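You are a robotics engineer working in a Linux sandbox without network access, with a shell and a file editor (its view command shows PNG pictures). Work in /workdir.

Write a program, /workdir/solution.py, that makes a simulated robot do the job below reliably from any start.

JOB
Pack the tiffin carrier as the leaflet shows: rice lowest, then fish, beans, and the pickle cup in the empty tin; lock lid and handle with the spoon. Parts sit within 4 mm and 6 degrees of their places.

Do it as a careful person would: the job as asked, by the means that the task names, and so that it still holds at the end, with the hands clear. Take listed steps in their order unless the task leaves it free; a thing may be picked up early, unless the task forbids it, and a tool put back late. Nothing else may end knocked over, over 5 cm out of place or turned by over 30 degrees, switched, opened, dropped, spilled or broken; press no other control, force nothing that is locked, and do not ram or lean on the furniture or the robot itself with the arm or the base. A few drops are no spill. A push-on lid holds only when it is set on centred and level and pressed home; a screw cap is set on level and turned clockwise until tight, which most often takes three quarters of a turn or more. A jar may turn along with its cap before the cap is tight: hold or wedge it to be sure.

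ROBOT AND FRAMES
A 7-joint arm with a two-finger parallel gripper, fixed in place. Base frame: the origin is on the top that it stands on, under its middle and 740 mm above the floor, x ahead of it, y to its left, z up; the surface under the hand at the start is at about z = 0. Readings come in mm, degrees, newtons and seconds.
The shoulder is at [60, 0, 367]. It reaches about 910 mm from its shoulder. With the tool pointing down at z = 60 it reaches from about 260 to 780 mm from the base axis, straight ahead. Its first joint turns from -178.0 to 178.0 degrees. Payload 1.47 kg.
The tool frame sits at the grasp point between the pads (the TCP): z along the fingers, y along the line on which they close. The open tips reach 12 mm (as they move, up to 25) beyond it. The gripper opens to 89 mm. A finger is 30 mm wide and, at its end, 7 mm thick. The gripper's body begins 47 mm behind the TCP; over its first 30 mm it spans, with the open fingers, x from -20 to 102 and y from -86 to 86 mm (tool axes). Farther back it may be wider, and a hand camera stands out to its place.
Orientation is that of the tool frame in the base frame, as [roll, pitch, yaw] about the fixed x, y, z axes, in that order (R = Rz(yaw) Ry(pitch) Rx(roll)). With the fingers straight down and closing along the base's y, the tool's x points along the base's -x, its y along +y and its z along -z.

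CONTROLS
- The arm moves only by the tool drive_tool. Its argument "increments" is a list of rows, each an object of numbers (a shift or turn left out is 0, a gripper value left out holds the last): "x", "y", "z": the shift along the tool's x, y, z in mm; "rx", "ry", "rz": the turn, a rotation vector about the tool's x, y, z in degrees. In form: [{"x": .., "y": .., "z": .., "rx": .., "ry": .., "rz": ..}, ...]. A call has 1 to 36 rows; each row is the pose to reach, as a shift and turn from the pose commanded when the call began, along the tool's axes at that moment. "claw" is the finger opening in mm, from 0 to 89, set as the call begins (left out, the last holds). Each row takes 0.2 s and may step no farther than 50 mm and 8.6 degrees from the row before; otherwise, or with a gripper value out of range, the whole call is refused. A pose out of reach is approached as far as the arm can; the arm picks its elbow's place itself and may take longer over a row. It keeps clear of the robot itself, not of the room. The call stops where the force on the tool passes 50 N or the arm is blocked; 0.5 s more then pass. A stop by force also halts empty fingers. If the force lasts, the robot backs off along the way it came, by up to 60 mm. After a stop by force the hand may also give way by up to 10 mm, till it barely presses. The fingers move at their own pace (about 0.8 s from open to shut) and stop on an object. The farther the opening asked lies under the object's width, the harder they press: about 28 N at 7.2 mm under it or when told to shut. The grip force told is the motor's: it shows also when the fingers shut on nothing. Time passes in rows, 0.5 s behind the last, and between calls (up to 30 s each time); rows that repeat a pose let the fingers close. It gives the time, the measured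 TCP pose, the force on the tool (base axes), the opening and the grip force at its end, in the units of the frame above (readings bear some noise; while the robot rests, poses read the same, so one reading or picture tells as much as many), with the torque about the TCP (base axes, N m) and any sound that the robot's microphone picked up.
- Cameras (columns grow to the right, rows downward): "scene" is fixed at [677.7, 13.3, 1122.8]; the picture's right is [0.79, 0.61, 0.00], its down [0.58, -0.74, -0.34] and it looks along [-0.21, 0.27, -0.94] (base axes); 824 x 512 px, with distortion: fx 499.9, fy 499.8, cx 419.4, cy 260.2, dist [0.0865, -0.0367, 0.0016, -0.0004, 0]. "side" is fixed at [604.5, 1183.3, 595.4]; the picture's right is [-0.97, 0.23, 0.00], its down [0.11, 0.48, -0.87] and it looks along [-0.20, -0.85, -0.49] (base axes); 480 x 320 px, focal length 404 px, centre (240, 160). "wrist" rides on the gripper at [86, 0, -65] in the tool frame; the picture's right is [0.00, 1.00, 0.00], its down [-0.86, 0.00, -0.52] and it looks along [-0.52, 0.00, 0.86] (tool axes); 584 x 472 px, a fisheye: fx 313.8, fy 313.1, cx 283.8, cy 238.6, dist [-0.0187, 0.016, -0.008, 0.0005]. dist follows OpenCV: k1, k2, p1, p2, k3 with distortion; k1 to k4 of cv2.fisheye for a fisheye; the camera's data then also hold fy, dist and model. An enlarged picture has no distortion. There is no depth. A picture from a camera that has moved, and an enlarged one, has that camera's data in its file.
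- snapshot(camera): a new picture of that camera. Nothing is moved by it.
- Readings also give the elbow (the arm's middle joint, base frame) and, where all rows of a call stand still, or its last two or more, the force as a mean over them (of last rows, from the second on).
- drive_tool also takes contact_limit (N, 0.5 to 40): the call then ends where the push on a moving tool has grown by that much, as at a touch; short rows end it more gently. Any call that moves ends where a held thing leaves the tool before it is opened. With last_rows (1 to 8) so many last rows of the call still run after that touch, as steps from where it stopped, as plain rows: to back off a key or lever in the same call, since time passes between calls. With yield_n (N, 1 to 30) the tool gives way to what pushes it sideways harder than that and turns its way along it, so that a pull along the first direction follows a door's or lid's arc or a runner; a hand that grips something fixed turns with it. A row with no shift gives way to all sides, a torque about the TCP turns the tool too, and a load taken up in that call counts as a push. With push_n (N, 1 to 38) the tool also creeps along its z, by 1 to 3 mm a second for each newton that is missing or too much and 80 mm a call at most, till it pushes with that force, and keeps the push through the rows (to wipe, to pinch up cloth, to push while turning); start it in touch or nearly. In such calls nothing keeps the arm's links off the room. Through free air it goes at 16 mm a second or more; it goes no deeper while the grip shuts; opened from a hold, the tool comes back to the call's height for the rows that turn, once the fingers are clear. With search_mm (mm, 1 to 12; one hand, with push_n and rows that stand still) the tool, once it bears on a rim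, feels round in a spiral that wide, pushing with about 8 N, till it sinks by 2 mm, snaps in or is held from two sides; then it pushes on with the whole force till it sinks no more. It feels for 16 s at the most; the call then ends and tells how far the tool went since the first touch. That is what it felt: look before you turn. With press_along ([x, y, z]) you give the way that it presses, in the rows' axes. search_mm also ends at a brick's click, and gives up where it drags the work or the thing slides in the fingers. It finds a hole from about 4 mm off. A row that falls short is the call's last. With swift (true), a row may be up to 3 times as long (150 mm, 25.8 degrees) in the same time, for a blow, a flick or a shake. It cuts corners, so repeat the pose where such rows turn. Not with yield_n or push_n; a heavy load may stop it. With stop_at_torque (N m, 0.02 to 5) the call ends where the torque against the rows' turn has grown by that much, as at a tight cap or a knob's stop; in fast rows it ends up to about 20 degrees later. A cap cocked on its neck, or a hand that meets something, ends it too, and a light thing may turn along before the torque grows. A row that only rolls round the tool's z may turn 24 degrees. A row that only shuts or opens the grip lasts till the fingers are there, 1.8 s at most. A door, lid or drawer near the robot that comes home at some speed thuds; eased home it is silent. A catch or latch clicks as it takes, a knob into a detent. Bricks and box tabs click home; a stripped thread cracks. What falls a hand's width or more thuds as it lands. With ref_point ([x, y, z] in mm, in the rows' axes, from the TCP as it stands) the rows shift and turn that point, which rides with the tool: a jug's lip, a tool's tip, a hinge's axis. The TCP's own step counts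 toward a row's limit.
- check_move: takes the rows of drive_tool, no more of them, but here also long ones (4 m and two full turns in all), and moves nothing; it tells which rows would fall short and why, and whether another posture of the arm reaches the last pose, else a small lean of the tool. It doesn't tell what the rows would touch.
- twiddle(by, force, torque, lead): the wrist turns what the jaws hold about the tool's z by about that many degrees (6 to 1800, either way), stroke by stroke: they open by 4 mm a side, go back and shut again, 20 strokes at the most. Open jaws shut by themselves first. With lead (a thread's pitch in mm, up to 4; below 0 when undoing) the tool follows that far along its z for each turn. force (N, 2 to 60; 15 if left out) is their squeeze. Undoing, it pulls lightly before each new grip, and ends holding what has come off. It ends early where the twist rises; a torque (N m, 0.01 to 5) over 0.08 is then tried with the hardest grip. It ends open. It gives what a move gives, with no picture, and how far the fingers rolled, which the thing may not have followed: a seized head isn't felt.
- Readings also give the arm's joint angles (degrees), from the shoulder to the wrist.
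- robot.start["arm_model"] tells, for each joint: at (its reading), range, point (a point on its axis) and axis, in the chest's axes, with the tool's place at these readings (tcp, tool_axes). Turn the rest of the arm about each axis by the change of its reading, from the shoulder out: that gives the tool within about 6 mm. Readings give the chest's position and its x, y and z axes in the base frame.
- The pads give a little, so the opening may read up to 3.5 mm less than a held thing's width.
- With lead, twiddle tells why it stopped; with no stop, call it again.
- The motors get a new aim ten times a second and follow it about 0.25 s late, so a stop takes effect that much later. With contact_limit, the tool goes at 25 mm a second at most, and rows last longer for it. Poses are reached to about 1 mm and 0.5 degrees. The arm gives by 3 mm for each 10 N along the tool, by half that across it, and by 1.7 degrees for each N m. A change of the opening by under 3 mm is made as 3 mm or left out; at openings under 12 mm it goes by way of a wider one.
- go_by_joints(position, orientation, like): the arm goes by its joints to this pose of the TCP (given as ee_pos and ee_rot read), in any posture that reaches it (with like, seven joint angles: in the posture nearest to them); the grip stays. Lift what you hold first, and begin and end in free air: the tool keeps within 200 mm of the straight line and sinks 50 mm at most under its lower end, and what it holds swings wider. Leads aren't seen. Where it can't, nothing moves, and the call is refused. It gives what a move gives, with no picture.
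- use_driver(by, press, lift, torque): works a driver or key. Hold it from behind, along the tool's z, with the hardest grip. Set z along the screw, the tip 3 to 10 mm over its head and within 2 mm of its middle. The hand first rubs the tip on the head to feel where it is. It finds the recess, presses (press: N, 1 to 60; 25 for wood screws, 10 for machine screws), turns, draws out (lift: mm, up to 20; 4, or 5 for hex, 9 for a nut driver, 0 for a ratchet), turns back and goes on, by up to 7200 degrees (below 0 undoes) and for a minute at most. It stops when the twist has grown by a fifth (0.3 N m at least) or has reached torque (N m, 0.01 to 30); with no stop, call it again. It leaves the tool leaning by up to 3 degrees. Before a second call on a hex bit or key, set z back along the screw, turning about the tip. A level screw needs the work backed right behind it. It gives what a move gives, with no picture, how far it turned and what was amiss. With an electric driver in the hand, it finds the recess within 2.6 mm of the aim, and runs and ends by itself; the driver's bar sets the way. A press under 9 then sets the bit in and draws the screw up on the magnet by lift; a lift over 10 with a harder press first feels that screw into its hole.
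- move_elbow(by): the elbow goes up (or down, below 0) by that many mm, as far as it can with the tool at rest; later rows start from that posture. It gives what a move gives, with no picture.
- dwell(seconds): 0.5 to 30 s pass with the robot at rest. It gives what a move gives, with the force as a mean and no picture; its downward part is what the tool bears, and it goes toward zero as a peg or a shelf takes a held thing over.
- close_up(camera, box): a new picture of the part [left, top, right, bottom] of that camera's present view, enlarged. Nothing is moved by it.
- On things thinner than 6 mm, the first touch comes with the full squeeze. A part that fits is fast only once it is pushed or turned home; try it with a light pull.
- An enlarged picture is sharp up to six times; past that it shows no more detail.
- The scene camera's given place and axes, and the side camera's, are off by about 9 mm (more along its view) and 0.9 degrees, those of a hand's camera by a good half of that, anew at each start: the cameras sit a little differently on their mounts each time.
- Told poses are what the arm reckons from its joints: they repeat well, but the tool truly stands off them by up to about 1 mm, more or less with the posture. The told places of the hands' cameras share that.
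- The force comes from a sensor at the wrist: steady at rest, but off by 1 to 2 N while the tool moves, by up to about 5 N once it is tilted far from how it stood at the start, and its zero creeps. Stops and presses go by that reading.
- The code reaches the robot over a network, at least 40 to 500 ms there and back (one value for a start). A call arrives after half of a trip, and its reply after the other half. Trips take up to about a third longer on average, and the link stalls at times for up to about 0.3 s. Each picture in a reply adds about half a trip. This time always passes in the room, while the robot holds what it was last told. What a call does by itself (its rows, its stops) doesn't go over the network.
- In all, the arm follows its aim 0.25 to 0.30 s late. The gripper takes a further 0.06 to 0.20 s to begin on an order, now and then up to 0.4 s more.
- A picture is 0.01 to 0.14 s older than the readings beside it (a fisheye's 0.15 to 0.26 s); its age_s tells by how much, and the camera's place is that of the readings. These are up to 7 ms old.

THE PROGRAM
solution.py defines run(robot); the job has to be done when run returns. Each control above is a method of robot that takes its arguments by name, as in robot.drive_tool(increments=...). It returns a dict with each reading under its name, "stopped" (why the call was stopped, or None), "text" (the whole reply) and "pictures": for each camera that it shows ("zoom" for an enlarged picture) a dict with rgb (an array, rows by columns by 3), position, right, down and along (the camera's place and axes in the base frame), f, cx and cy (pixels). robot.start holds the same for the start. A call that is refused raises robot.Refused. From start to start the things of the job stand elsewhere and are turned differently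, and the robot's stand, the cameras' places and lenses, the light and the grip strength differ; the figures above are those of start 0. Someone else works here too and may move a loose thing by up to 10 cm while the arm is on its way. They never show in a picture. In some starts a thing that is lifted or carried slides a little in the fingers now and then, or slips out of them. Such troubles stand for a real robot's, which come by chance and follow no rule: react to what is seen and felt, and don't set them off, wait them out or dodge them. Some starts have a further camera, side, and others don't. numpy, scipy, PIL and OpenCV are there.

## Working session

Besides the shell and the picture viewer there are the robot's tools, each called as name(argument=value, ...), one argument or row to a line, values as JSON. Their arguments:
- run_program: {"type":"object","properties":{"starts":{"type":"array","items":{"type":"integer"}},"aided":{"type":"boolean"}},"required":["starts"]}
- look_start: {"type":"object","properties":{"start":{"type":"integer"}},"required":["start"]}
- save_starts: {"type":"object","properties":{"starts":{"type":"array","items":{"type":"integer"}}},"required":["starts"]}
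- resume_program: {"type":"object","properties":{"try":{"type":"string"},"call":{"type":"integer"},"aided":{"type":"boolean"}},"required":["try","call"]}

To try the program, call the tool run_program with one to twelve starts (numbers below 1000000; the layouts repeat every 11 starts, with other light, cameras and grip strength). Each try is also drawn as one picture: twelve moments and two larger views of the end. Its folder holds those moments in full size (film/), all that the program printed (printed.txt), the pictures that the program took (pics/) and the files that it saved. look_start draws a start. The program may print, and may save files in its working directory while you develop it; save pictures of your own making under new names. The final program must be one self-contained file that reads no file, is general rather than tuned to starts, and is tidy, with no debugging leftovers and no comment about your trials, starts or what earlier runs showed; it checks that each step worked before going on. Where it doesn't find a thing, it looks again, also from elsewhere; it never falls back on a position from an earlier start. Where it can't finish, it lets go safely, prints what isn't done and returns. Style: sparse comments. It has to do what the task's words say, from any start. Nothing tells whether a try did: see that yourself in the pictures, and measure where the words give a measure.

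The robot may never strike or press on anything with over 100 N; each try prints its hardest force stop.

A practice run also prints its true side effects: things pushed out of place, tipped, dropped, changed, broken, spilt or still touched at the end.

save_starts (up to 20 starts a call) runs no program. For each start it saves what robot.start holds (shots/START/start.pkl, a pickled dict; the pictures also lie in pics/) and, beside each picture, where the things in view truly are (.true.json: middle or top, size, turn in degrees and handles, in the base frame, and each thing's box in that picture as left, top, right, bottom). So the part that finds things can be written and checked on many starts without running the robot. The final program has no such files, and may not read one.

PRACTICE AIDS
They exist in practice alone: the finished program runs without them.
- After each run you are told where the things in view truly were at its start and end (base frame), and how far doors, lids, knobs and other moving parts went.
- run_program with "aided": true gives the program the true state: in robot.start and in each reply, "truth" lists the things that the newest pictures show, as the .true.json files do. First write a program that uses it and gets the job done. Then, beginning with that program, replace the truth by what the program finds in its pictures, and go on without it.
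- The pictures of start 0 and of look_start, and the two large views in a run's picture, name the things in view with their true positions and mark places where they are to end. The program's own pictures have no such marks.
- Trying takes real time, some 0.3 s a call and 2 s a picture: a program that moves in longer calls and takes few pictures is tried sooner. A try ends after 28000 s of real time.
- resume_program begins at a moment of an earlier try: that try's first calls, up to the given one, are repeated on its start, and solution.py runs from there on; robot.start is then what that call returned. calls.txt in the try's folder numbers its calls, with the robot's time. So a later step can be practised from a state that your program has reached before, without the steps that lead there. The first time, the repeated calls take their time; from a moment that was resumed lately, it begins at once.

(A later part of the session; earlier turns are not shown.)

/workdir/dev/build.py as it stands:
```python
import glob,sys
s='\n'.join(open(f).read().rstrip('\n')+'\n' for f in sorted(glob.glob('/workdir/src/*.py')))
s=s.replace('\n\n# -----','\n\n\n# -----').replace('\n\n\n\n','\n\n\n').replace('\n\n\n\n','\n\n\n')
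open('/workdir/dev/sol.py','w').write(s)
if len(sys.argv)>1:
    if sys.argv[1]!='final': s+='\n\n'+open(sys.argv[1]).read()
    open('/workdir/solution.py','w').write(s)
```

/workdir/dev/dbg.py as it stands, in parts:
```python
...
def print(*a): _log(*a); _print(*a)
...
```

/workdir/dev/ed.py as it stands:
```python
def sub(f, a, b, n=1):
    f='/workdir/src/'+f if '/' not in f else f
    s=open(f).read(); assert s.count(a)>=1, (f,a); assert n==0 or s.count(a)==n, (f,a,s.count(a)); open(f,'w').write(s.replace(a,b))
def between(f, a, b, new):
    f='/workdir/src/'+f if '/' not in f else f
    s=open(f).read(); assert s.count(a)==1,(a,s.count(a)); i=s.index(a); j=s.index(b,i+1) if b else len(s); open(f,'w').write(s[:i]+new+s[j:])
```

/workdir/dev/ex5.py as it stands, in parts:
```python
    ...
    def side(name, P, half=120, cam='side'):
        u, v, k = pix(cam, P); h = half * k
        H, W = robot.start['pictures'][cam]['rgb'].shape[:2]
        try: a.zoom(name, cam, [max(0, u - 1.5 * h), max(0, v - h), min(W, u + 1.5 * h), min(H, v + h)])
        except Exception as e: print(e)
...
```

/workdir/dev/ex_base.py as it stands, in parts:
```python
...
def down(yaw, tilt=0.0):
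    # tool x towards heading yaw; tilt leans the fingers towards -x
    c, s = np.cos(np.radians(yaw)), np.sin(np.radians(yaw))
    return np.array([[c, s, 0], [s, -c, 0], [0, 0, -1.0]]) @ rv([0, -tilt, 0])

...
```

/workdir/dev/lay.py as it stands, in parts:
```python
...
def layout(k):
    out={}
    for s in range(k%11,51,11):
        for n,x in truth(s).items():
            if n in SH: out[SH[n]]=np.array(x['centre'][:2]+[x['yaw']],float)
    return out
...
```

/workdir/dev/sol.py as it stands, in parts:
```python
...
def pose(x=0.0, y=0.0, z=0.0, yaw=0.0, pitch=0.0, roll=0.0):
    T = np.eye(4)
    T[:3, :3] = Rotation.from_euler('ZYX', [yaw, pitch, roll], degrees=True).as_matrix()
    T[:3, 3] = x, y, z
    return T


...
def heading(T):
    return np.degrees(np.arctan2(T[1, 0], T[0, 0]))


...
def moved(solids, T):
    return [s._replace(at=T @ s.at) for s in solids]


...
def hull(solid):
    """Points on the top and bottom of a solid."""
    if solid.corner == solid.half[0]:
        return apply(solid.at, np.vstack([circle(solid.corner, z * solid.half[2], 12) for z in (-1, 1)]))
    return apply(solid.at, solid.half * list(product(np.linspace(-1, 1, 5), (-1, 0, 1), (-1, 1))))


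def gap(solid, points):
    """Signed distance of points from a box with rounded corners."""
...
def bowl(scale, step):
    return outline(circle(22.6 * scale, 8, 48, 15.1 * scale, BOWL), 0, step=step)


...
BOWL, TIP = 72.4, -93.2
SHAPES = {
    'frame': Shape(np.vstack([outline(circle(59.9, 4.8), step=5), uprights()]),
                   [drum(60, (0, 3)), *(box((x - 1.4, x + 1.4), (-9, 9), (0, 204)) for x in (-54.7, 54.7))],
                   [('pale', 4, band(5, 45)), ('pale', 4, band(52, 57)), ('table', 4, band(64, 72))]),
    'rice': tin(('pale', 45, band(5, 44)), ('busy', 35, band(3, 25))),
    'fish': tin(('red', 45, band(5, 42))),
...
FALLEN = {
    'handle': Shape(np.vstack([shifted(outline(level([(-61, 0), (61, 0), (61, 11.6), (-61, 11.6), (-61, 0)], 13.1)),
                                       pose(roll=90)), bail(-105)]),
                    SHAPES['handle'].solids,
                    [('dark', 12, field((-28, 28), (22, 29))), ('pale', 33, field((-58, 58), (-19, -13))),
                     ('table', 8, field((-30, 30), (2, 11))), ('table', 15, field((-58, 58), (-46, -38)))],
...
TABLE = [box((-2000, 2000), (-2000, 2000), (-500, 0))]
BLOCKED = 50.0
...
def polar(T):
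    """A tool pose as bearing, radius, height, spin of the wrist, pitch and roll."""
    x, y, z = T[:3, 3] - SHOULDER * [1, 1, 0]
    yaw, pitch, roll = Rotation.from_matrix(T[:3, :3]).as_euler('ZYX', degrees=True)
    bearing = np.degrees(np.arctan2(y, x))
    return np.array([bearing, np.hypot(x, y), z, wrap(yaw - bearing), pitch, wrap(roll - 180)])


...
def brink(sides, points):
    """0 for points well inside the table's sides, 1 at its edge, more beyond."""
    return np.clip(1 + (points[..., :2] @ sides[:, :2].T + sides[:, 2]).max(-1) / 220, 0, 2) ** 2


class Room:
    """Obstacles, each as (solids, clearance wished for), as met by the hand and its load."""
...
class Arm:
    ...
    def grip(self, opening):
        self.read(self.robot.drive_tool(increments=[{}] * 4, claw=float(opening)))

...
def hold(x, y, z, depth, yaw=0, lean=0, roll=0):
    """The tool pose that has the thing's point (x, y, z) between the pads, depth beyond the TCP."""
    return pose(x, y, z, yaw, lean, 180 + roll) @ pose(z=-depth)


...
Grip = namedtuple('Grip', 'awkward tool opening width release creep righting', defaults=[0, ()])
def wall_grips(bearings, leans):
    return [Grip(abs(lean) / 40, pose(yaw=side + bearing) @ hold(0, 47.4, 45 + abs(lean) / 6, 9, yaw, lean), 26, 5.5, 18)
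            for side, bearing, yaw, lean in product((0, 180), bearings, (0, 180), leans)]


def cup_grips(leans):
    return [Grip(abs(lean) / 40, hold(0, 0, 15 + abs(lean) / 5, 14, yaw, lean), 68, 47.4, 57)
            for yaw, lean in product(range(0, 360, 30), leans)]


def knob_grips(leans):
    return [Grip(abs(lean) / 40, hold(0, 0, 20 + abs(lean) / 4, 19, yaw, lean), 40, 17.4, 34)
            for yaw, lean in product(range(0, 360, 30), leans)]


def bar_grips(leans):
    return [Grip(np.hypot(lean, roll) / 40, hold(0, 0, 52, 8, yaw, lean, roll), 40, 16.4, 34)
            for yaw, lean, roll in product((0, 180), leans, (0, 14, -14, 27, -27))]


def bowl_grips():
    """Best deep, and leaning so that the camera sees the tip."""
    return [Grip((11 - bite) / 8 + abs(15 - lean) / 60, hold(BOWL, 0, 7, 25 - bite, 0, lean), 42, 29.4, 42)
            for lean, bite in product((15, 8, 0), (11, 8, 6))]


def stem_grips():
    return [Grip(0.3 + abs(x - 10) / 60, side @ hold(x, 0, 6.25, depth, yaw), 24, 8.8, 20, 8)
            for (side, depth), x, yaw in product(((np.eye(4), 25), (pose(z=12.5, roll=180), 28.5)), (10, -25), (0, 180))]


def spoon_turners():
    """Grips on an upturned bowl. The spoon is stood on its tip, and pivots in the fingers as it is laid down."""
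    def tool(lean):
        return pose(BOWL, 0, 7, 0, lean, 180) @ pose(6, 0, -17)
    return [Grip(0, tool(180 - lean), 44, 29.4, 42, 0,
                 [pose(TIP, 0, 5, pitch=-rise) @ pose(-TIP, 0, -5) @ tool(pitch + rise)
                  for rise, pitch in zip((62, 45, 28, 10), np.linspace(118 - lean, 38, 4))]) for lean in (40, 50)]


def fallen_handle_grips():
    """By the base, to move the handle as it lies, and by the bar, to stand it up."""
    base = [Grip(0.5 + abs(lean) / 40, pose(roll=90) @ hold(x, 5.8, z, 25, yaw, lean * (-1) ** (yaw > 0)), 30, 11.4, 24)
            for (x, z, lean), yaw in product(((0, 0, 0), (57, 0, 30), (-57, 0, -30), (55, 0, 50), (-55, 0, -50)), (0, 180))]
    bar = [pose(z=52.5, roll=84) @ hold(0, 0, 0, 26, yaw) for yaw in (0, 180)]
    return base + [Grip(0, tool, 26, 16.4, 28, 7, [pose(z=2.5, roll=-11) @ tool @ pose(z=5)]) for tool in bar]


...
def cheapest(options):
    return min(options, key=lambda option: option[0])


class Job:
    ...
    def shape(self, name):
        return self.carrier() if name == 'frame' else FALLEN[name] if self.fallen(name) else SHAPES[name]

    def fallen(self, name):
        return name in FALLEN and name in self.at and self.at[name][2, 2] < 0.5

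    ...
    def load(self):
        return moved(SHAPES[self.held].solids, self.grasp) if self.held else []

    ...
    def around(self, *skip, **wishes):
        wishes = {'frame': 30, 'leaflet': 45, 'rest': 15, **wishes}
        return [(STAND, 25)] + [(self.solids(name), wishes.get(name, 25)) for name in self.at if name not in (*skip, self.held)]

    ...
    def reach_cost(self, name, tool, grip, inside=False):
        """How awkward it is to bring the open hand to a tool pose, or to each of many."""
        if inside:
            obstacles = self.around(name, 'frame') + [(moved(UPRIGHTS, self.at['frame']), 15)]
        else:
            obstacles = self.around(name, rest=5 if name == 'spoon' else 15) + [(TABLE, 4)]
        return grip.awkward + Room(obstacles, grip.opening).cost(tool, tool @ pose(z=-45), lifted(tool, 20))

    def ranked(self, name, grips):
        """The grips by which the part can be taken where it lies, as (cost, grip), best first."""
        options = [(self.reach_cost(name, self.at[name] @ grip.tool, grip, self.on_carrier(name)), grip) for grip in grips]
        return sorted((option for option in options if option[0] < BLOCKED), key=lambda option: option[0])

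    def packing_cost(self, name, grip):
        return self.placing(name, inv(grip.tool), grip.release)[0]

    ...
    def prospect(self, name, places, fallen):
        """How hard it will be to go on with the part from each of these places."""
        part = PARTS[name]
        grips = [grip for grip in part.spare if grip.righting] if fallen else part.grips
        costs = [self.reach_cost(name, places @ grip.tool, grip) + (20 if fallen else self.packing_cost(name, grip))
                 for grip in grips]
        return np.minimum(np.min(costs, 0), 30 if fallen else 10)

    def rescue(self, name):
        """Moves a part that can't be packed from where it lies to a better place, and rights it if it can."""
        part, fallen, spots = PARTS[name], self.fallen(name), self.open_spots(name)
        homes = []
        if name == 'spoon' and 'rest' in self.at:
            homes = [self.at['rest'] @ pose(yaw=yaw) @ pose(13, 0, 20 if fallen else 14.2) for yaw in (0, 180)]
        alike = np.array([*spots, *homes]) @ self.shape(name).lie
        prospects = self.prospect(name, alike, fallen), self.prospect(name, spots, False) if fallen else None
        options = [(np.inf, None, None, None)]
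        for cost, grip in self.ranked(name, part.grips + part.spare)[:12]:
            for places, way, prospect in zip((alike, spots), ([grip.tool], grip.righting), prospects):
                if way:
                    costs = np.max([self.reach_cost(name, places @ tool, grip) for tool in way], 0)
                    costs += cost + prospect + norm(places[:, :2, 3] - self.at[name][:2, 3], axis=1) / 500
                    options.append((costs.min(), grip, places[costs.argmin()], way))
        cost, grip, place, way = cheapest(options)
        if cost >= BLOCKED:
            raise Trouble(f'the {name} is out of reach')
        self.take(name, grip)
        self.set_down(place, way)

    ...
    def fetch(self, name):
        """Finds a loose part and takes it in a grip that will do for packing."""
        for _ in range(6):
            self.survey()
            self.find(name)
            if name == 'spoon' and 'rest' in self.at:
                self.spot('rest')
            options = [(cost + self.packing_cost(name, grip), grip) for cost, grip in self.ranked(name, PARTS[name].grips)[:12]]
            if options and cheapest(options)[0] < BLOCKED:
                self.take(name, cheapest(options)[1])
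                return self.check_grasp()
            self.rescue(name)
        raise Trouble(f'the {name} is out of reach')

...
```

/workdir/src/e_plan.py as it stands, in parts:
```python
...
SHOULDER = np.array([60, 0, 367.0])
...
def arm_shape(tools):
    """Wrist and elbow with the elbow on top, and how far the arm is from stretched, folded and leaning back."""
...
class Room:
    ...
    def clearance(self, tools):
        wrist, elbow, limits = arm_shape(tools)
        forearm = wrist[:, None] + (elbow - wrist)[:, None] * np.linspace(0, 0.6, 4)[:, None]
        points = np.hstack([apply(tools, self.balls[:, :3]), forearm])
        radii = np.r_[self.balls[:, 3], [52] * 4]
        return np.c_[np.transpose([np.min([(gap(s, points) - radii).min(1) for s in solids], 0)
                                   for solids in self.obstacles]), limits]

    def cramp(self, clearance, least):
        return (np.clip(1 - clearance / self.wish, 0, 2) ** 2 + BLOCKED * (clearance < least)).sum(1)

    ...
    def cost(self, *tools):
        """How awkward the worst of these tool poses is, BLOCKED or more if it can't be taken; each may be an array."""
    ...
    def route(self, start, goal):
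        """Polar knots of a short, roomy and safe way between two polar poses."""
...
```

```bash
cd /workdir; python3 - <<'EOF'
import sys; sys.path.insert(0,'dev')
from ed import *
G='g_job.py'
between(G,'def stem_grips():','def spoon_turners','''def stem_grips(side, depth):
    return [Grip(0.3 + abs(x - 10) / 60, pose(z=6.25, roll=side) @ hold(x, 0, 0, depth, yaw), 24, 8.8, 20, 8)
            for x, yaw in product((10, -25), (0, 180))]


''')
between(G,'def fallen_handle_grips():','SHIFTY','''def base_grips():
    return [Grip(0.5 + abs(lean) / 40, pose(roll=90) @ hold(x, 5.8, 0, 25, yaw, -lean if yaw else lean), 30, 11.4, 24)
            for (x, lean), yaw in product(((0, 0), (60, 30), (-60, -30), (58, 50), (-58, -50)), (0, 180))]


def handle_turners():
    """Grips on the bar of a handle that lies on its side. It is let go leaning a little, and tips upright."""
    tools = [pose(z=52.5, roll=87) @ hold(0, -1.5, 0, 27, yaw) for yaw in (0, 180)]
    return [Grip(0, tool, 24, 16.4, 26, 8, [pose(z=3, roll=-13) @ tool @ pose(z=5)]) for tool in tools]


# seat: height in the carrier; grips: those that do for packing; spare: those that only do for moving it;
# fallen: those for a part that has fallen over.
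Part = namedtuple('Part', 'seat grips spare fallen', defaults=[()])
PARTS = {
    **{name: Part(4 + 40 * i, wall_grips([0], (0, 9, -9)), wall_grips((0, 22, -22, 42, -42), (18, -18, 32, -32)))
       for i, name in enumerate(('rice', 'fish', 'beans', 'empty'))},
    'cup': Part(129, cup_grips((0, 14, -14)), cup_grips((30, -30, -45))),
    'lid': Part(164, knob_grips((0, 12, -12)), knob_grips((28, -28, -42))),
    'handle': Part(177, bar_grips((0, 14, -14, 27, -27)), bar_grips((45, -45)), base_grips() + handle_turners()),
    'spoon': Part(185, bowl_grips(), stem_grips(0, 26.5), stem_grips(180, 28.5) + spoon_turners()),
}
''')
sub(G,"[grip for grip in part.spare if grip.righting]","[grip for grip in part.fallen if grip.righting]")
sub(G,"self.ranked(name, part.grips + part.spare)[:12]","self.ranked(name, part.fallen if fallen else part.grips + part.spare)[:12]")
sub(G,"self.ranked(name, PARTS[name].grips)[:12]]\n            if options and","self.ranked(name, PARTS[name].grips)[:12]]\n            if options and not self.fallen(name) and")
EOF
python3 dev/build.py; cat > dev/t_res.py <<'EOF'
from tv import *
import sol
class Rb:
    def __init__(s,k): s.start=pickle.load(open(f'/workdir/shots/{k}/start.pkl','rb'))
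def job(k,name):
    L=layout(k); j=Job(Rb(k))
    j.at={n:pose(*v[:2],14.2*(n=='spoon'),v[2]) for n,v in L.items()}
    for n in PARTS:
        if n==name: break
        j.packed[n]=pose(z=PARTS[n].seat); del j.at[n]
    return j
def dry(j,name,route=False):
    steps=[]
    def take(n,g): j.grip=g; j.g0=j.at[n]@g.tool
    def sd(place,way):
        q0,q1=polar(j.g0),polar(place@way[0]); j.at[name]=place
        steps.append('%s[r%d s%d p%d/%d > r%d s%d p%d/%d z%d]'%('R' if way is j.grip.righting else 'M',q0[1],*q0[3:],q1[1],*q1[3:],place[2,3]))
    j.take=take; j.set_down=sd
    for _ in range(6):
        o=[(c+j.packing_cost(name,g),g) for c,g in j.ranked(name,PARTS[name].grips)[:12]]
        if o and not j.fallen(name) and cheapest(o)[0]<BLOCKED: return True,steps
        try: j.rescue(name)
        except Trouble as e: return False,steps+[str(e)]
    return False,steps
if __name__=='__main__':
    mode=sys.argv[1]; rng=np.random.default_rng(1); ok=n=0; t=time.time(); ns=[]
    for it in range(int(sys.argv[2])):
        k=it%11
        name={'move':list(PARTS)[rng.integers(7)]}.get(mode,mode.rstrip('F'))
        j=job(k,name); size=45 if name=='cup' else 62
        for _ in range(200):
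            a=rng.uniform(0,6.283)
            if mode=='move': T=pose(*(j.at[name][:2,3]+rng.uniform(60,100)*np.array([np.cos(a),np.sin(a)])),0,heading(j.at[name]))
            else:
                T=pose(*(j.at['frame'][:2,3]+rng.uniform(70,220)*np.array([np.cos(a),np.sin(a)])),0,rng.uniform(0,360))
                T=T@(FALLEN[name].lie if mode.endswith('F') else pose(z=-2.2,pitch=-1.7) if name=='spoon' else np.eye(4))
            pts=np.vstack([hull(s) for s in moved(SHAPES[name].solids,T)])
            if min(gap(s,pts).min() for ss,_ in j.around(name) for s in ss)>2 and brink(j.sides,T[:3,3])<0.8: break
        j.at[name]=T; good,steps=dry(j,name); ok+=good; n+=1; ns.append(len(steps))
        if not good or len(sys.argv)>3 and steps: print(k,name,T[:2,3].round(),'r',polar(T)[1].round(),'df',norm(T[:2,3]-j.at['frame'][:2,3]).round(),good,*steps)
    print(mode,ok,'/',n,np.bincount(ns),'%.0fs'%(time.time()-t))
EOF
cd dev; (python3 t_res.py move 200 > /tmp/a.txt &  python3 t_res.py handleF 22 v > /tmp/b.txt; wait); cat /tmp/a.txt /tmp/b.txt
```

```text
3 lid [ 121. -134.] r 147.0 df 393.0 False the lid is out of reach
7 beans [135. 175.] r 191.0 df 169.0 False the beans is out of reach
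4 fish [ 691. -594.] r 866.0 df 406.0 False the fish is out of reach
4 fish [ 747. -570.] r 892.0 df 418.0 False the fish is out of reach
7 beans [130. 161.] r 176.0 df 183.0 False the beans is out of reach
move 195 / 200 [178  22] 24s
0 handle [274. 370.] r 427.0 df 133.0 True R[r477 s61 p0/18 > r612 s49 p0/-73 z0]
1 handle [ 467. -158.] r 437.0 df 141.0 True R[r401 s-33 p0/18 > r345 s151 p0/-73 z0]
2 handle [426.  46.] r 368.0 df 87.0 True R[r360 s-3 p0/18 > r259 s177 p0/-73 z0]
3 handle [593.  59.] r 537.0 df 168.0 True M[r529 s34 p0/-15 > r530 s1 p0/-15 z21] R[r531 s-3 p0/-18 > r530 s1 p0/74 z0]
4 handle [ 504. -422.] r 613.0 df 182.0 True R[r601 s8 p0/-18 > r617 s-14 p0/74 z0]
5 handle [242. 188.] r 261.0 df 134.0 True M[r296 s71 p28/17 > r328 s17 p28/17 z21] R[r270 s21 p0/18 > r259 s177 p0/-73 z0]
6 handle [307.  33.] r 249.0 df 165.0 True M[r297 s25 p28/-17 > r224 s-108 p28/-17 z21] R[r289 s-112 p0/-18 > r261 s7 p0/74 z0]
7 handle [335. 474.] r 548.0 df 192.0 True R[r541 s2 p0/-18 > r530 s6 p0/74 z0]
8 handle [ 586. -327.] r 619.0 df 204.0 True R[r634 s-17 p0/-18 > r617 s-14 p0/74 z0]
9 handle [ 312. -109.] r 275.0 df 201.0 True R[r311 s-44 p0/-18 > r261 s7 p0/74 z0]
10 handle [381. 324.] r 457.0 df 154.0 True R[r509 s-112 p0/-18 > r444 s31 p0/74 z0]
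0 handle [420.  92.] r 371.0 df 182.0 True R[r413 s49 p0/18 > r316 s161 p0/-74 z0]
1 handle [ 432. -132.] r 395.0 df 114.0 True M[r458 s-44 p28/-17 > r391 s-49 p28/-17 z21] R[r375 s-53 p0/-18 > r351 s11 p0/74 z0]
2 handle [623. 195.] r 596.0 df 210.0 True R[r560 s35 p0/-18 > r615 s-24 p0/74 z0]
3 handle [384. 253.] r 411.0 df 155.0 True M[r405 s24 p0/-15 > r429 s-54 p0/-15 z21] R[r467 s-57 p0/-18 > r444 s26 p0/74 z0]
4 handle [ 338. -105.] r 297.0 df 204.0 True M[r308 s76 p0/15 > r263 s-17 p0/15 z21] R[r253 s-7 p0/18 > r262 s-17 p0/-73 z0]
5 handle [442. 130.] r 403.0 df 158.0 True R[r460 s-87 p0/-18 > r380 s6 p0/74 z0]
6 handle [410. 179.] r 393.0 df 133.0 True M[r384 s42 p0/-15 > r463 s-28 p0/-15 z21] R[r487 s-33 p0/-18 > r530 s1 p0/74 z0]
7 handle [259. 391.] r 439.0 df 87.0 True R[r475 s-42 p0/-18 > r501 s11 p0/74 z0]
8 handle [ 398. -250.] r 420.0 df 128.0 True R[r473 s70 p0/18 > r373 s141 p0/-73 z0]
9 handle [432. -55.] r 376.0 df 100.0 True R[r369 s-1 p0/18 > r261 s-172 p0/-74 z0]
10 handle [367. 295.] r 426.0 df 124.0 True R[r372 s65 p0/-18 > r444 s31 p0/74 z0]
handleF 22 / 22 [ 0 15  7] 24s
```

```bash
cd /workdir; python3 - <<'EOF'
import sys; sys.path.insert(0,'dev')
from ed import *
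between('e_plan.py','    def cost(self, *tools):','    def route(','''    def cost(self, *tools):
        """How awkward the worst of these tool poses is, BLOCKED or more if it can't be taken; each may be an array."""
        flat = np.reshape(tools, (-1, 4, 4))
        wrist, elbow, _ = arm_shape(flat)
        spin, turn = (np.degrees(np.abs(np.arctan2((flat[:, :3, 1] * lead).sum(1), (flat[:, :3, 0] * lead).sum(1))))
                      for lead in ((flat[:, :3, 3] - SHOULDER) * [1, 1, 0], wrist - elbow))
        twisted = (flat[:, 2, 2] > -0.82) & (np.maximum(spin, turn) > 135)
        costs = self.cramp(self.clearance(flat), 2) + 0.2 * (spin / 180) ** 2 + (spin / 175) ** 12 + BLOCKED * twisted
        return costs.reshape(np.shape(tools)[:-2]).max(0)

''')
EOF
python3 dev/build.py; cd dev; (python3 t_res.py spoonF 22 v > /tmp/a.txt;  python3 t_res.py spoon 66 >> /tmp/a.txt) &  python3 t_res.py handleF 88 > /tmp/b.txt; python3 t_res.py handle 88 >> /tmp/b.txt; python3 t_res.py lid 88 >> /tmp/b.txt; python3 t_res.py cup 88 >> /tmp/b.txt;  wait; cut -c1-230 /tmp/a.txt /tmp/b.txt
```

```text
0 spoon [219. 340.] r 376.0 df 152.0 False M[r381 s-53 p0/0 > r540 s0 p0/0 z7] M[r540 s0 p0/0 > r540 s0 p0/0 z7] M[r540 s0 p0/0 > r540 s0 p0/0 z7] M[r540 s0 p0/0 > r540 s0 p0/0 z7] M[r540 s0 p0/0 > r540 s0 p0/0 z7] M[r540 s0 p0/0 
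1 spoon [ 445. -170.] r 421.0 df 151.0 False M[r413 s-38 p0/0 > r340 s5 p0/0 z7] M[r340 s5 p0/0 > r340 s5 p0/0 z7] M[r340 s5 p0/0 > r340 s5 p0/0 z7] M[r340 s5 p0/0 > r340 s5 p0/0 z7] M[r340 s5 p0/0 > r340 s5 p0/0 z7] M[r340 s5 p0/
2 spoon [378. 263.] r 413.0 df 138.0 False the spoon is out of reach
3 spoon [350. 162.] r 332.0 df 101.0 False M[r336 s63 p0/0 > r539 s-9 p0/0 z7] M[r539 s-9 p0/0 > r539 s-9 p0/0 z7] M[r539 s-9 p0/0 > r539 s-9 p0/0 z7] M[r539 s-9 p0/0 > r539 s-9 p0/0 z7] M[r539 s-9 p0/0 > r539 s-9 p0/0 z7] M[r539 
4 spoon [ 462. -101.] r 414.0 df 143.0 False M[r424 s6 p0/0 > r299 s9 p0/0 z7] M[r299 s9 p0/0 > r300 s0 p0/0 z7] M[r300 s0 p0/0 > r300 s0 p0/0 z7] M[r300 s0 p0/0 > r300 s0 p0/0 z7] M[r300 s0 p0/0 > r300 s0 p0/0 z7] M[r300 s0 p0/0 
5 spoon [338. 354.] r 450.0 df 94.0 False the spoon is out of reach
6 spoon [591. 169.] r 557.0 df 164.0 False M[r555 s82 p0/0 > r610 s0 p0/0 z7] M[r610 s0 p0/0 > r610 s0 p0/0 z7] M[r610 s0 p0/0 > r610 s0 p0/0 z7] M[r610 s0 p0/0 > r610 s0 p0/0 z7] M[r610 s0 p0/0 > r610 s0 p0/0 z7] M[r610 s0 p0/0 >
7 spoon [ 86. 170.] r 172.0 df 208.0 False the spoon is out of reach
8 spoon [ 404. -132.] r 369.0 df 79.0 False the spoon is out of reach
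9 spoon [ 365. -127.] r 331.0 df 188.0 False M[r330 s-90 p0/0 > r250 s5 p0/0 z7] M[r250 s5 p0/0 > r250 s5 p0/0 z7] M[r250 s5 p0/0 > r250 s5 p0/0 z7] M[r250 s5 p0/0 > r250 s5 p0/0 z7] M[r250 s5 p0/0 > r250 s5 p0/0 z7] M[r250 s5 p0/
10 spoon [499.  17.] r 439.0 df 201.0 False M[r429 s-12 p0/0 > r430 s-10 p0/0 z7] M[r430 s-10 p0/0 > r430 s-10 p0/0 z7] M[r430 s-10 p0/0 > r430 s-10 p0/0 z7] M[r430 s-10 p0/0 > r430 s-10 p0/0 z7] M[r430 s-10 p0/0 > r430 s-10 p0/0 
0 spoon [310.  66.] r 259.0 df 195.0 False M[r259 s84 p0/0 > r269 s-9 p0/0 z7] M[r269 s-9 p0/0 > r269 s-9 p0/0 z7] M[r269 s-9 p0/0 > r269 s-9 p0/0 z7] M[r269 s-9 p0/0 > r269 s-9 p0/0 z7] M[r269 s-9 p0/0 > r269 s-9 p0/0 z7] M[r269 
1 spoon [ 320. -165.] r 308.0 df 191.0 False M[r317 s18 p0/0 > r269 s-4 p0/0 z7] M[r269 s-4 p0/0 > r269 s-4 p0/0 z7] M[r269 s-4 p0/0 > r269 s-4 p0/0 z7] M[r269 s-4 p0/0 > r269 s-4 p0/0 z7] M[r269 s-4 p0/0 > r269 s-4 p0/0 z7] M[r26
2 spoon [506. 248.] r 511.0 df 142.0 False M[r514 s-65 p0/0 > r629 s-4 p0/0 z7] M[r629 s-4 p0/0 > r629 s-4 p0/0 z7] M[r629 s-4 p0/0 > r629 s-4 p0/0 z7] M[r629 s-4 p0/0 > r629 s-4 p0/0 z7] M[r629 s-4 p0/0 > r629 s-4 p0/0 z7] M[r629
3 spoon [375.  15.] r 315.0 df 107.0 False M[r316 s-84 p0/0 > r299 s4 p0/0 z7] M[r299 s4 p0/0 > r299 s4 p0/0 z7] M[r299 s4 p0/0 > r299 s4 p0/0 z7] M[r299 s4 p0/0 > r299 s4 p0/0 z7] M[r299 s4 p0/0 > r299 s4 p0/0 z7] M[r299 s4 p0/0 
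4 spoon [535. -52.] r 478.0 df 195.0 False M[r456 s-149 p0/0 > r314 s-9 p0/0 z7] M[r280 s-10 p0/0 > r280 s0 p0/0 z7] M[r280 s0 p0/0 > r280 s0 p0/0 z7] M[r280 s0 p0/0 > r280 s0 p0/0 z7] M[r280 s0 p0/0 > r280 s0 p0/0 z7] M[r280 s0 p
5 spoon [419. 369.] r 515.0 df 126.0 False the spoon is out of reach
6 spoon [434. -30.] r 375.0 df 97.0 False the spoon is out of reach
7 spoon [233. 438.] r 471.0 df 133.0 False M[r479 s-29 p0/0 > r539 s-9 p0/0 z7] M[r539 s-9 p0/0 > r539 s-9 p0/0 z7] M[r539 s-9 p0/0 > r539 s-9 p0/0 z7] M[r539 s-9 p0/0 > r539 s-9 p0/0 z7] M[r539 s-9 p0/0 > r539 s-9 p0/0 z7] M[r539
8 spoon [ 396. -246.] r 417.0 df 127.0 False M[r421 s-61 p0/0 > r299 s0 p0/0 z7] M[r299 s0 p0/0 > r299 s0 p0/0 z7] M[r299 s0 p0/0 > r299 s0 p0/0 z7] M[r299 s0 p0/0 > r299 s0 p0/0 z7] M[r299 s0 p0/0 > r299 s0 p0/0 z7] M[r299 s0 p0/
9 spoon [515. 252.] r 520.0 df 219.0 False M[r525 s57 p0/0 > r539 s-4 p0/0 z7] M[r539 s-4 p0/0 > r539 s-4 p0/0 z7] M[r539 s-4 p0/0 > r539 s-4 p0/0 z7] M[r539 s-4 p0/0 > r539 s-4 p0/0 z7] M[r539 s-4 p0/0 > r539 s-4 p0/0 z7] M[r539 
10 spoon [383.  -3.] r 323.0 df 175.0 False M[r330 s45 p0/0 > r330 s0 p0/0 z7] M[r330 s0 p0/0 > r330 s0 p0/0 z7] M[r330 s0 p0/0 > r330 s0 p0/0 z7] M[r330 s0 p0/0 > r330 s0 p0/0 z7] M[r330 s0 p0/0 > r330 s0 p0/0 z7] M[r330 s0 p0/0 
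spoonF 0 / 22 [ 0  6  0  0  0  0 16] 27s
2 spoon [378. 263.] r 413.0 df 138.0 False the spoon is out of reach
5 spoon [338. 354.] r 450.0 df 94.0 False the spoon is out of reach
7 spoon [ 86. 170.] r 172.0 df 208.0 False the spoon is out of reach
6 spoon [434. -30.] r 375.0 df 97.0 False the spoon is out of reach
0 spoon [179. 157.] r 197.0 df 196.0 False the spoon is out of reach
3 spoon [262. -14.] r 202.0 df 208.0 False the spoon is out of reach
0 spoon [259. 271.] r 336.0 df 89.0 False the spoon is out of reach
10 spoon [332.  85.] r 285.0 df 93.0 False the spoon is out of reach
7 spoon [ 92. 245.] r 247.0 df 163.0 False the spoon is out of reach
10 spoon [444. 205.] r 435.0 df 82.0 False the spoon is out of reach
spoon 56 / 66 [36 30] 11s
9 handle [231.  86.] r 192.0 df 215.0 False the handle is out of reach
5 handle [375. 123.] r 338.0 df 139.0 False the handle is out of reach
10 handle [223. 148.] r 220.0 df 148.0 False the handle is out of reach
handleF 85 / 88 [ 0 62 26] 94s
7 handle [ 86. 170.] r 172.0 df 208.0 False the handle is out of reach
9 handle [384. 109.] r 342.0 df 86.0 False the handle is out of reach
7 handle [ 27. 314.] r 315.0 df 216.0 False the handle is out of reach
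8 handle [466.  45.] r 408.0 df 197.0 False the handle is out of reach
2 handle [460.  63.] r 404.0 df 79.0 False the handle is out of reach
5 handle [321. 172.] r 313.0 df 95.0 False the handle is out of reach
8 handle [449. -61.] r 394.0 df 96.0 False the handle is out of reach
handle 81 / 88 [81  7] 13s
lid 88 / 88 [88] 7s
10 cup [187. 255.] r 285.0 df 200.0 False the cup is out of reach
7 cup [ 27. 314.] r 315.0 df 216.0 False the cup is out of reach
10 cup [165. 236.] r 258.0 df 214.0 False the cup is out of reach
cup 85 / 88 [85  3] 14s
```

```bash
cd /workdir/dev; cat > /tmp/t.py <<'EOF'
import sys; sys.path.insert(0,'/workdir/dev')
from t_res import *
np.set_printoptions(precision=0,suppress=True,linewidth=200)
for k in (0,1,2,6):
    j=job(k,'spoon')
    for yaw in (0,180):
        h=j.at['rest']@pose(yaw=yaw)@pose(13,0,20)@FALLEN['spoon'].lie
        for g in spoon_turners():
            R=Room(j.around('spoon',rest=5)+[(TABLE,4)],g.opening); T=h@g.tool
            print(k,yaw,polar(T),R.clearance(T[None])[0],round(j.reach_cost('spoon',T,g),1))
print([n for n in j.at])
EOF
python3 /tmp/t.py
```

```text
0 0 [  33.  563.   38. -133.  -40.    0.] [289.  63.  12. 286.  13.  15. 484. 495.] 101.4
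0 0 [  33.  565.   36. -133.  -50.    0.] [245.  11.  15. 262.  13. -22. 521. 492.] 104.1
0 180 [ 16. 459.  38.  64. -40.   0.] [152. 100.  12. 316.  13. 273. 226. 429.] 50.0
0 180 [ 16. 457.  36.  64. -50.   0.] [161. 105.  15. 317.  13. 263. 236. 447.] 50.0
1 0 [  -4.  545.   38. -123.  -40.    0.] [281.  70.  12. 199.  13.  52. 447. 486.] 50.1
1 0 [  -4.  547.   36. -123.  -50.    0.] [299.  72.  15. 177.  13.  17. 482. 497.] 101.3
1 180 [-23. 471.  38.  76. -40.   0.] [173.  76.  12. 272.  13. 235. 264. 435.] 50.0
1 180 [-23. 470.  36.  76. -50.   0.] [184.  79.  15. 276.  13. 220. 279. 452.] 50.0
2 0 [   4.  562.   38. -146.  -40.    0.] [311.  44.  12. 283.  13.  -4. 503. 498.] 104.2
2 0 [   4.  564.   36. -146.  -50.    0.] [323.  18.  15. 269.  13. -45. 544. 493.] 104.3
2 180 [-10. 422.  38.  48. -40.   0.] [120. 103.  12. 284.  13. 336. 163. 425.] 50.0
2 180 [-10. 420.  36.  48. -50.   0.] [104. 110.  15. 285.  13. 330. 169. 446.] 50.0
6 0 [  -0.  539.   38. -125.  -40.    0.] [279.  23. 268.  12.  13.  55. 444. 485.] 50.2
6 0 [  -0.  540.   36. -125.  -50.    0.] [298.  30. 257.  15.  13.  20. 479. 496.] 101.1
6 180 [-19. 460.  38.  74. -40.   0.] [166. 121. 289.  12.  13. 248. 251. 432.] 50.0
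6 180 [-20. 459.  36.  75. -50.   0.] [177. 123. 290.  15.  13. 233. 266. 449.] 50.0
['frame', 'spoon', 'leaflet', 'rest']
```

```bash
cd /workdir; python3 - <<'EOF'
import sys; sys.path.insert(0,'dev')
from ed import *
G='g_job.py'
between(G,'def stem_grips(','def base_grips','''def stem_grips(side, depth):
    return [Grip(0.3 + abs(x - 10) / 60 + abs(lean) / 8,
                 pose(z=6.25, roll=side) @ hold(x, 0, abs(lean) / 6, depth, yaw, lean), 24, 8.8, 20, 8)
            for x, yaw, lean in product((30, 10, -25, -70), (0, 180), (0, 20, -20))]


def spoon_turners():
    """Grips on an upturned bowl. The spoon is stood on its tip, and pivots in the fingers as it is laid down."""
    def tool(lean, yaw):
        return pose(BOWL, 0, 7, 0, lean, 180) @ pose(6, 0, -17, yaw)
    return [Grip(0, tool(180 - lean, yaw), 44, 29.4, 42, 0,
                 [pose(TIP, 0, 5, pitch=-rise) @ pose(-TIP, 0, -5) @ tool(pitch + rise, yaw)
                  for rise, pitch in zip((64, 46, 28, 10), np.linspace(116 - lean, 38, 4))])
            for lean, yaw in ((40, 0), (50, 0), (35, 180))]


''')
sub('e_plan.py','> 135)','> 145)')
EOF
python3 dev/build.py; cd dev; (python3 t_res.py spoonF 22 v > /tmp/a.txt) &  python3 t_res.py spoon 66 > /tmp/b.txt;  wait; cut -c1-200 /tmp/a.txt /tmp/b.txt
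```

```text
0 spoon [219. 340.] r 376.0 df 152.0 True M[r381 s-53 p0/0 > r519 s52 p0/0 z27] R[r562 s47 p34/0 > r621 s69 p-81/0 z0]
1 spoon [ 445. -170.] r 421.0 df 151.0 True M[r413 s-38 p0/0 > r491 s68 p0/0 z27] R[r470 s-104 p34/0 > r528 s104 p-81/0 z0]
2 spoon [378. 263.] r 413.0 df 138.0 True M[r334 s10 p-20/0 > r541 s-144 p-19/0 z27] R[r422 s-132 p34/0 > r620 s79 p-81/0 z0]
3 spoon [350. 162.] r 332.0 df 101.0 True M[r336 s63 p0/0 > r531 s-135 p0/0 z27] R[r485 s-129 p34/0 > r621 s74 p-81/0 z0]
4 spoon [ 462. -101.] r 414.0 df 143.0 False M[r424 s6 p0/0 > r449 s4 p0/0 z27] M[r516 s4 p34/0 > r516 s4 p34/0 z27] M[r516 s4 p34/0 > r516 s4 p34/0 z27] M[r516 s4 p34/0 > r516 s4 p34/0 z27] M[r516 s4
5 spoon [338. 354.] r 450.0 df 94.0 True M[r422 s108 p0/0 > r529 s47 p0/0 z27] R[r442 s-118 p34/0 > r620 s79 p-81/0 z0]
6 spoon [591. 169.] r 557.0 df 164.0 True M[r555 s82 p0/0 > r482 s66 p0/0 z27] R[r460 s-105 p34/0 > r620 s-79 p-81/0 z0]
7 spoon [ 86. 170.] r 172.0 df 208.0 False the spoon is out of reach
8 spoon [ 404. -132.] r 369.0 df 79.0 True M[r362 s-105 p20/0 > r582 s-147 p20/0 z27] R[r534 s-144 p34/0 > r620 s84 p-81/0 z0]
9 spoon [ 365. -127.] r 331.0 df 188.0 True M[r330 s-90 p0/0 > r446 s54 p0/0 z27] R[r411 s-117 p35/0 > r621 s-69 p-81/0 z0]
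10 spoon [499.  17.] r 439.0 df 201.0 True M[r429 s-12 p0/0 > r511 s71 p0/0 z27] R[r493 s78 p-40/0 > r438 s70 p76/0 z0]
0 spoon [310.  66.] r 259.0 df 195.0 True M[r259 s-95 p0/0 > r492 s56 p0/0 z27] R[r459 s-116 p34/0 > r621 s69 p-81/0 z0]
1 spoon [ 320. -165.] r 308.0 df 191.0 True M[r317 s18 p0/0 > r491 s-111 p0/0 z27] R[r470 s-104 p34/0 > r528 s104 p-81/0 z0]
2 spoon [506. 248.] r 511.0 df 142.0 True M[r514 s114 p0/0 > r470 s41 p0/0 z27] R[r422 s-132 p34/0 > r620 s79 p-81/0 z0]
3 spoon [375.  15.] r 315.0 df 107.0 True M[r316 s-84 p0/0 > r531 s-135 p0/0 z27] R[r485 s-129 p34/0 > r621 s74 p-81/0 z0]
4 spoon [535. -52.] r 478.0 df 195.0 False M[r456 s-149 p0/0 > r415 s-174 p0/0 z27] M[r516 s4 p34/0 > r516 s4 p34/0 z27] M[r516 s4 p34/0 > r516 s4 p34/0 z27] M[r516 s4 p34/0 > r516 s4 p34/0 z27] M[r51
5 spoon [419. 369.] r 515.0 df 126.0 True M[r526 s65 p0/0 > r519 s48 p0/0 z27] R[r552 s44 p34/0 > r620 s79 p-81/0 z0]
6 spoon [434. -30.] r 375.0 df 97.0 True M[r435 s-27 p0/0 > r470 s-109 p0/0 z27] R[r537 s55 p34/0 > r620 s-79 p-81/0 z0]
7 spoon [233. 438.] r 471.0 df 133.0 True M[r479 s-29 p0/0 > r352 s-138 p0/0 z27] R[r306 s-129 p34/0 > r620 s84 p-81/0 z0]
8 spoon [ 396. -246.] r 417.0 df 127.0 True M[r421 s-61 p0/0 > r590 s-148 p0/0 z27] R[r534 s-144 p34/0 > r620 s84 p-81/0 z0]
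9 spoon [515. 252.] r 520.0 df 219.0 True M[r525 s-122 p0/0 > r446 s54 p0/0 z27] R[r411 s-117 p35/0 > r621 s-69 p-81/0 z0]
10 spoon [383.  -3.] r 323.0 df 175.0 True M[r330 s45 p0/0 > r527 s66 p0/0 z27] R[r558 s-119 p-40/0 > r530 s-90 p76/0 z0]
spoonF 19 / 22 [ 0  1 19  0  0  0  2] 21s
7 spoon [ 86. 170.] r 172.0 df 208.0 False the spoon is out of reach
7 spoon [ 92. 245.] r 247.0 df 163.0 False the spoon is out of reach
spoon 64 / 66 [36 30] 15s
```

```bash
cd /workdir; ls; ls dev src runs | head -120; wc -l src/*.py
```

```text
dev
pics
runs
shots
solution.py
src
start0
dev:
build.py
bundle.py
cal.py
col.py
dbg.py
ed.py
ex1.py
ex2.py
ex3.py
ex4.py
ex5.py
ex6.py
ex7.py
ex8.py
ex_base.py
he5.npy
lay.py
lg
meas.py
mont.py
r1.py
r2.py
r3.py
resume.py
slips.py
sol.py
src_013
src_015
src_018
t_coarse.py
t_edge.py
t_fit.py
t_han.py
t_han2.py
t_hand.py
t_l4.py
t_plan.py
t_plate.py
t_pre.py
t_res.py
t_rest.py
t_route.py
t_sight.py
t_sp.py
t_sp2.py
t_sp3.py
t_sp4.py
t_sp5.py
tv.py
vv.py

runs:
002_start1
003_start3
004_start3
005_start3
006_start10
007_start3
008_start4
011_start0
012_start0
012_start1
013_start0
013_start1
013_start2
013_start3
014_start2
015_start0
015_start1
015_start10
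015_start2
015_start3
015_start4
015_start5
015_start6
015_start7
015_start8
015_start9
016_start0
016_start1
016_start15
016_start2
016_start3
016_start5
016_start8
016_start9
017_start0
017_start1
017_start2
017_start3
017_start5
017_start6
017_start7
017_start9
018_start11
018_start12
018_start13
018_start14
018_start16
018_start17
018_start18
018_start19
018_start20
018_start21
018_start26
019_start17
020_start17
021_start17
022_start17

src:
a_geom.py
b_shapes.py
c_view.py
d_fit.py
e_plan.py
f_arm.py
g_job.py
  106 src/a_geom.py
  129 src/b_shapes.py
  115 src/c_view.py
  109 src/d_fit.py
  156 src/e_plan.py
  102 src/f_arm.py
  643 src/g_job.py
 1360 total
```

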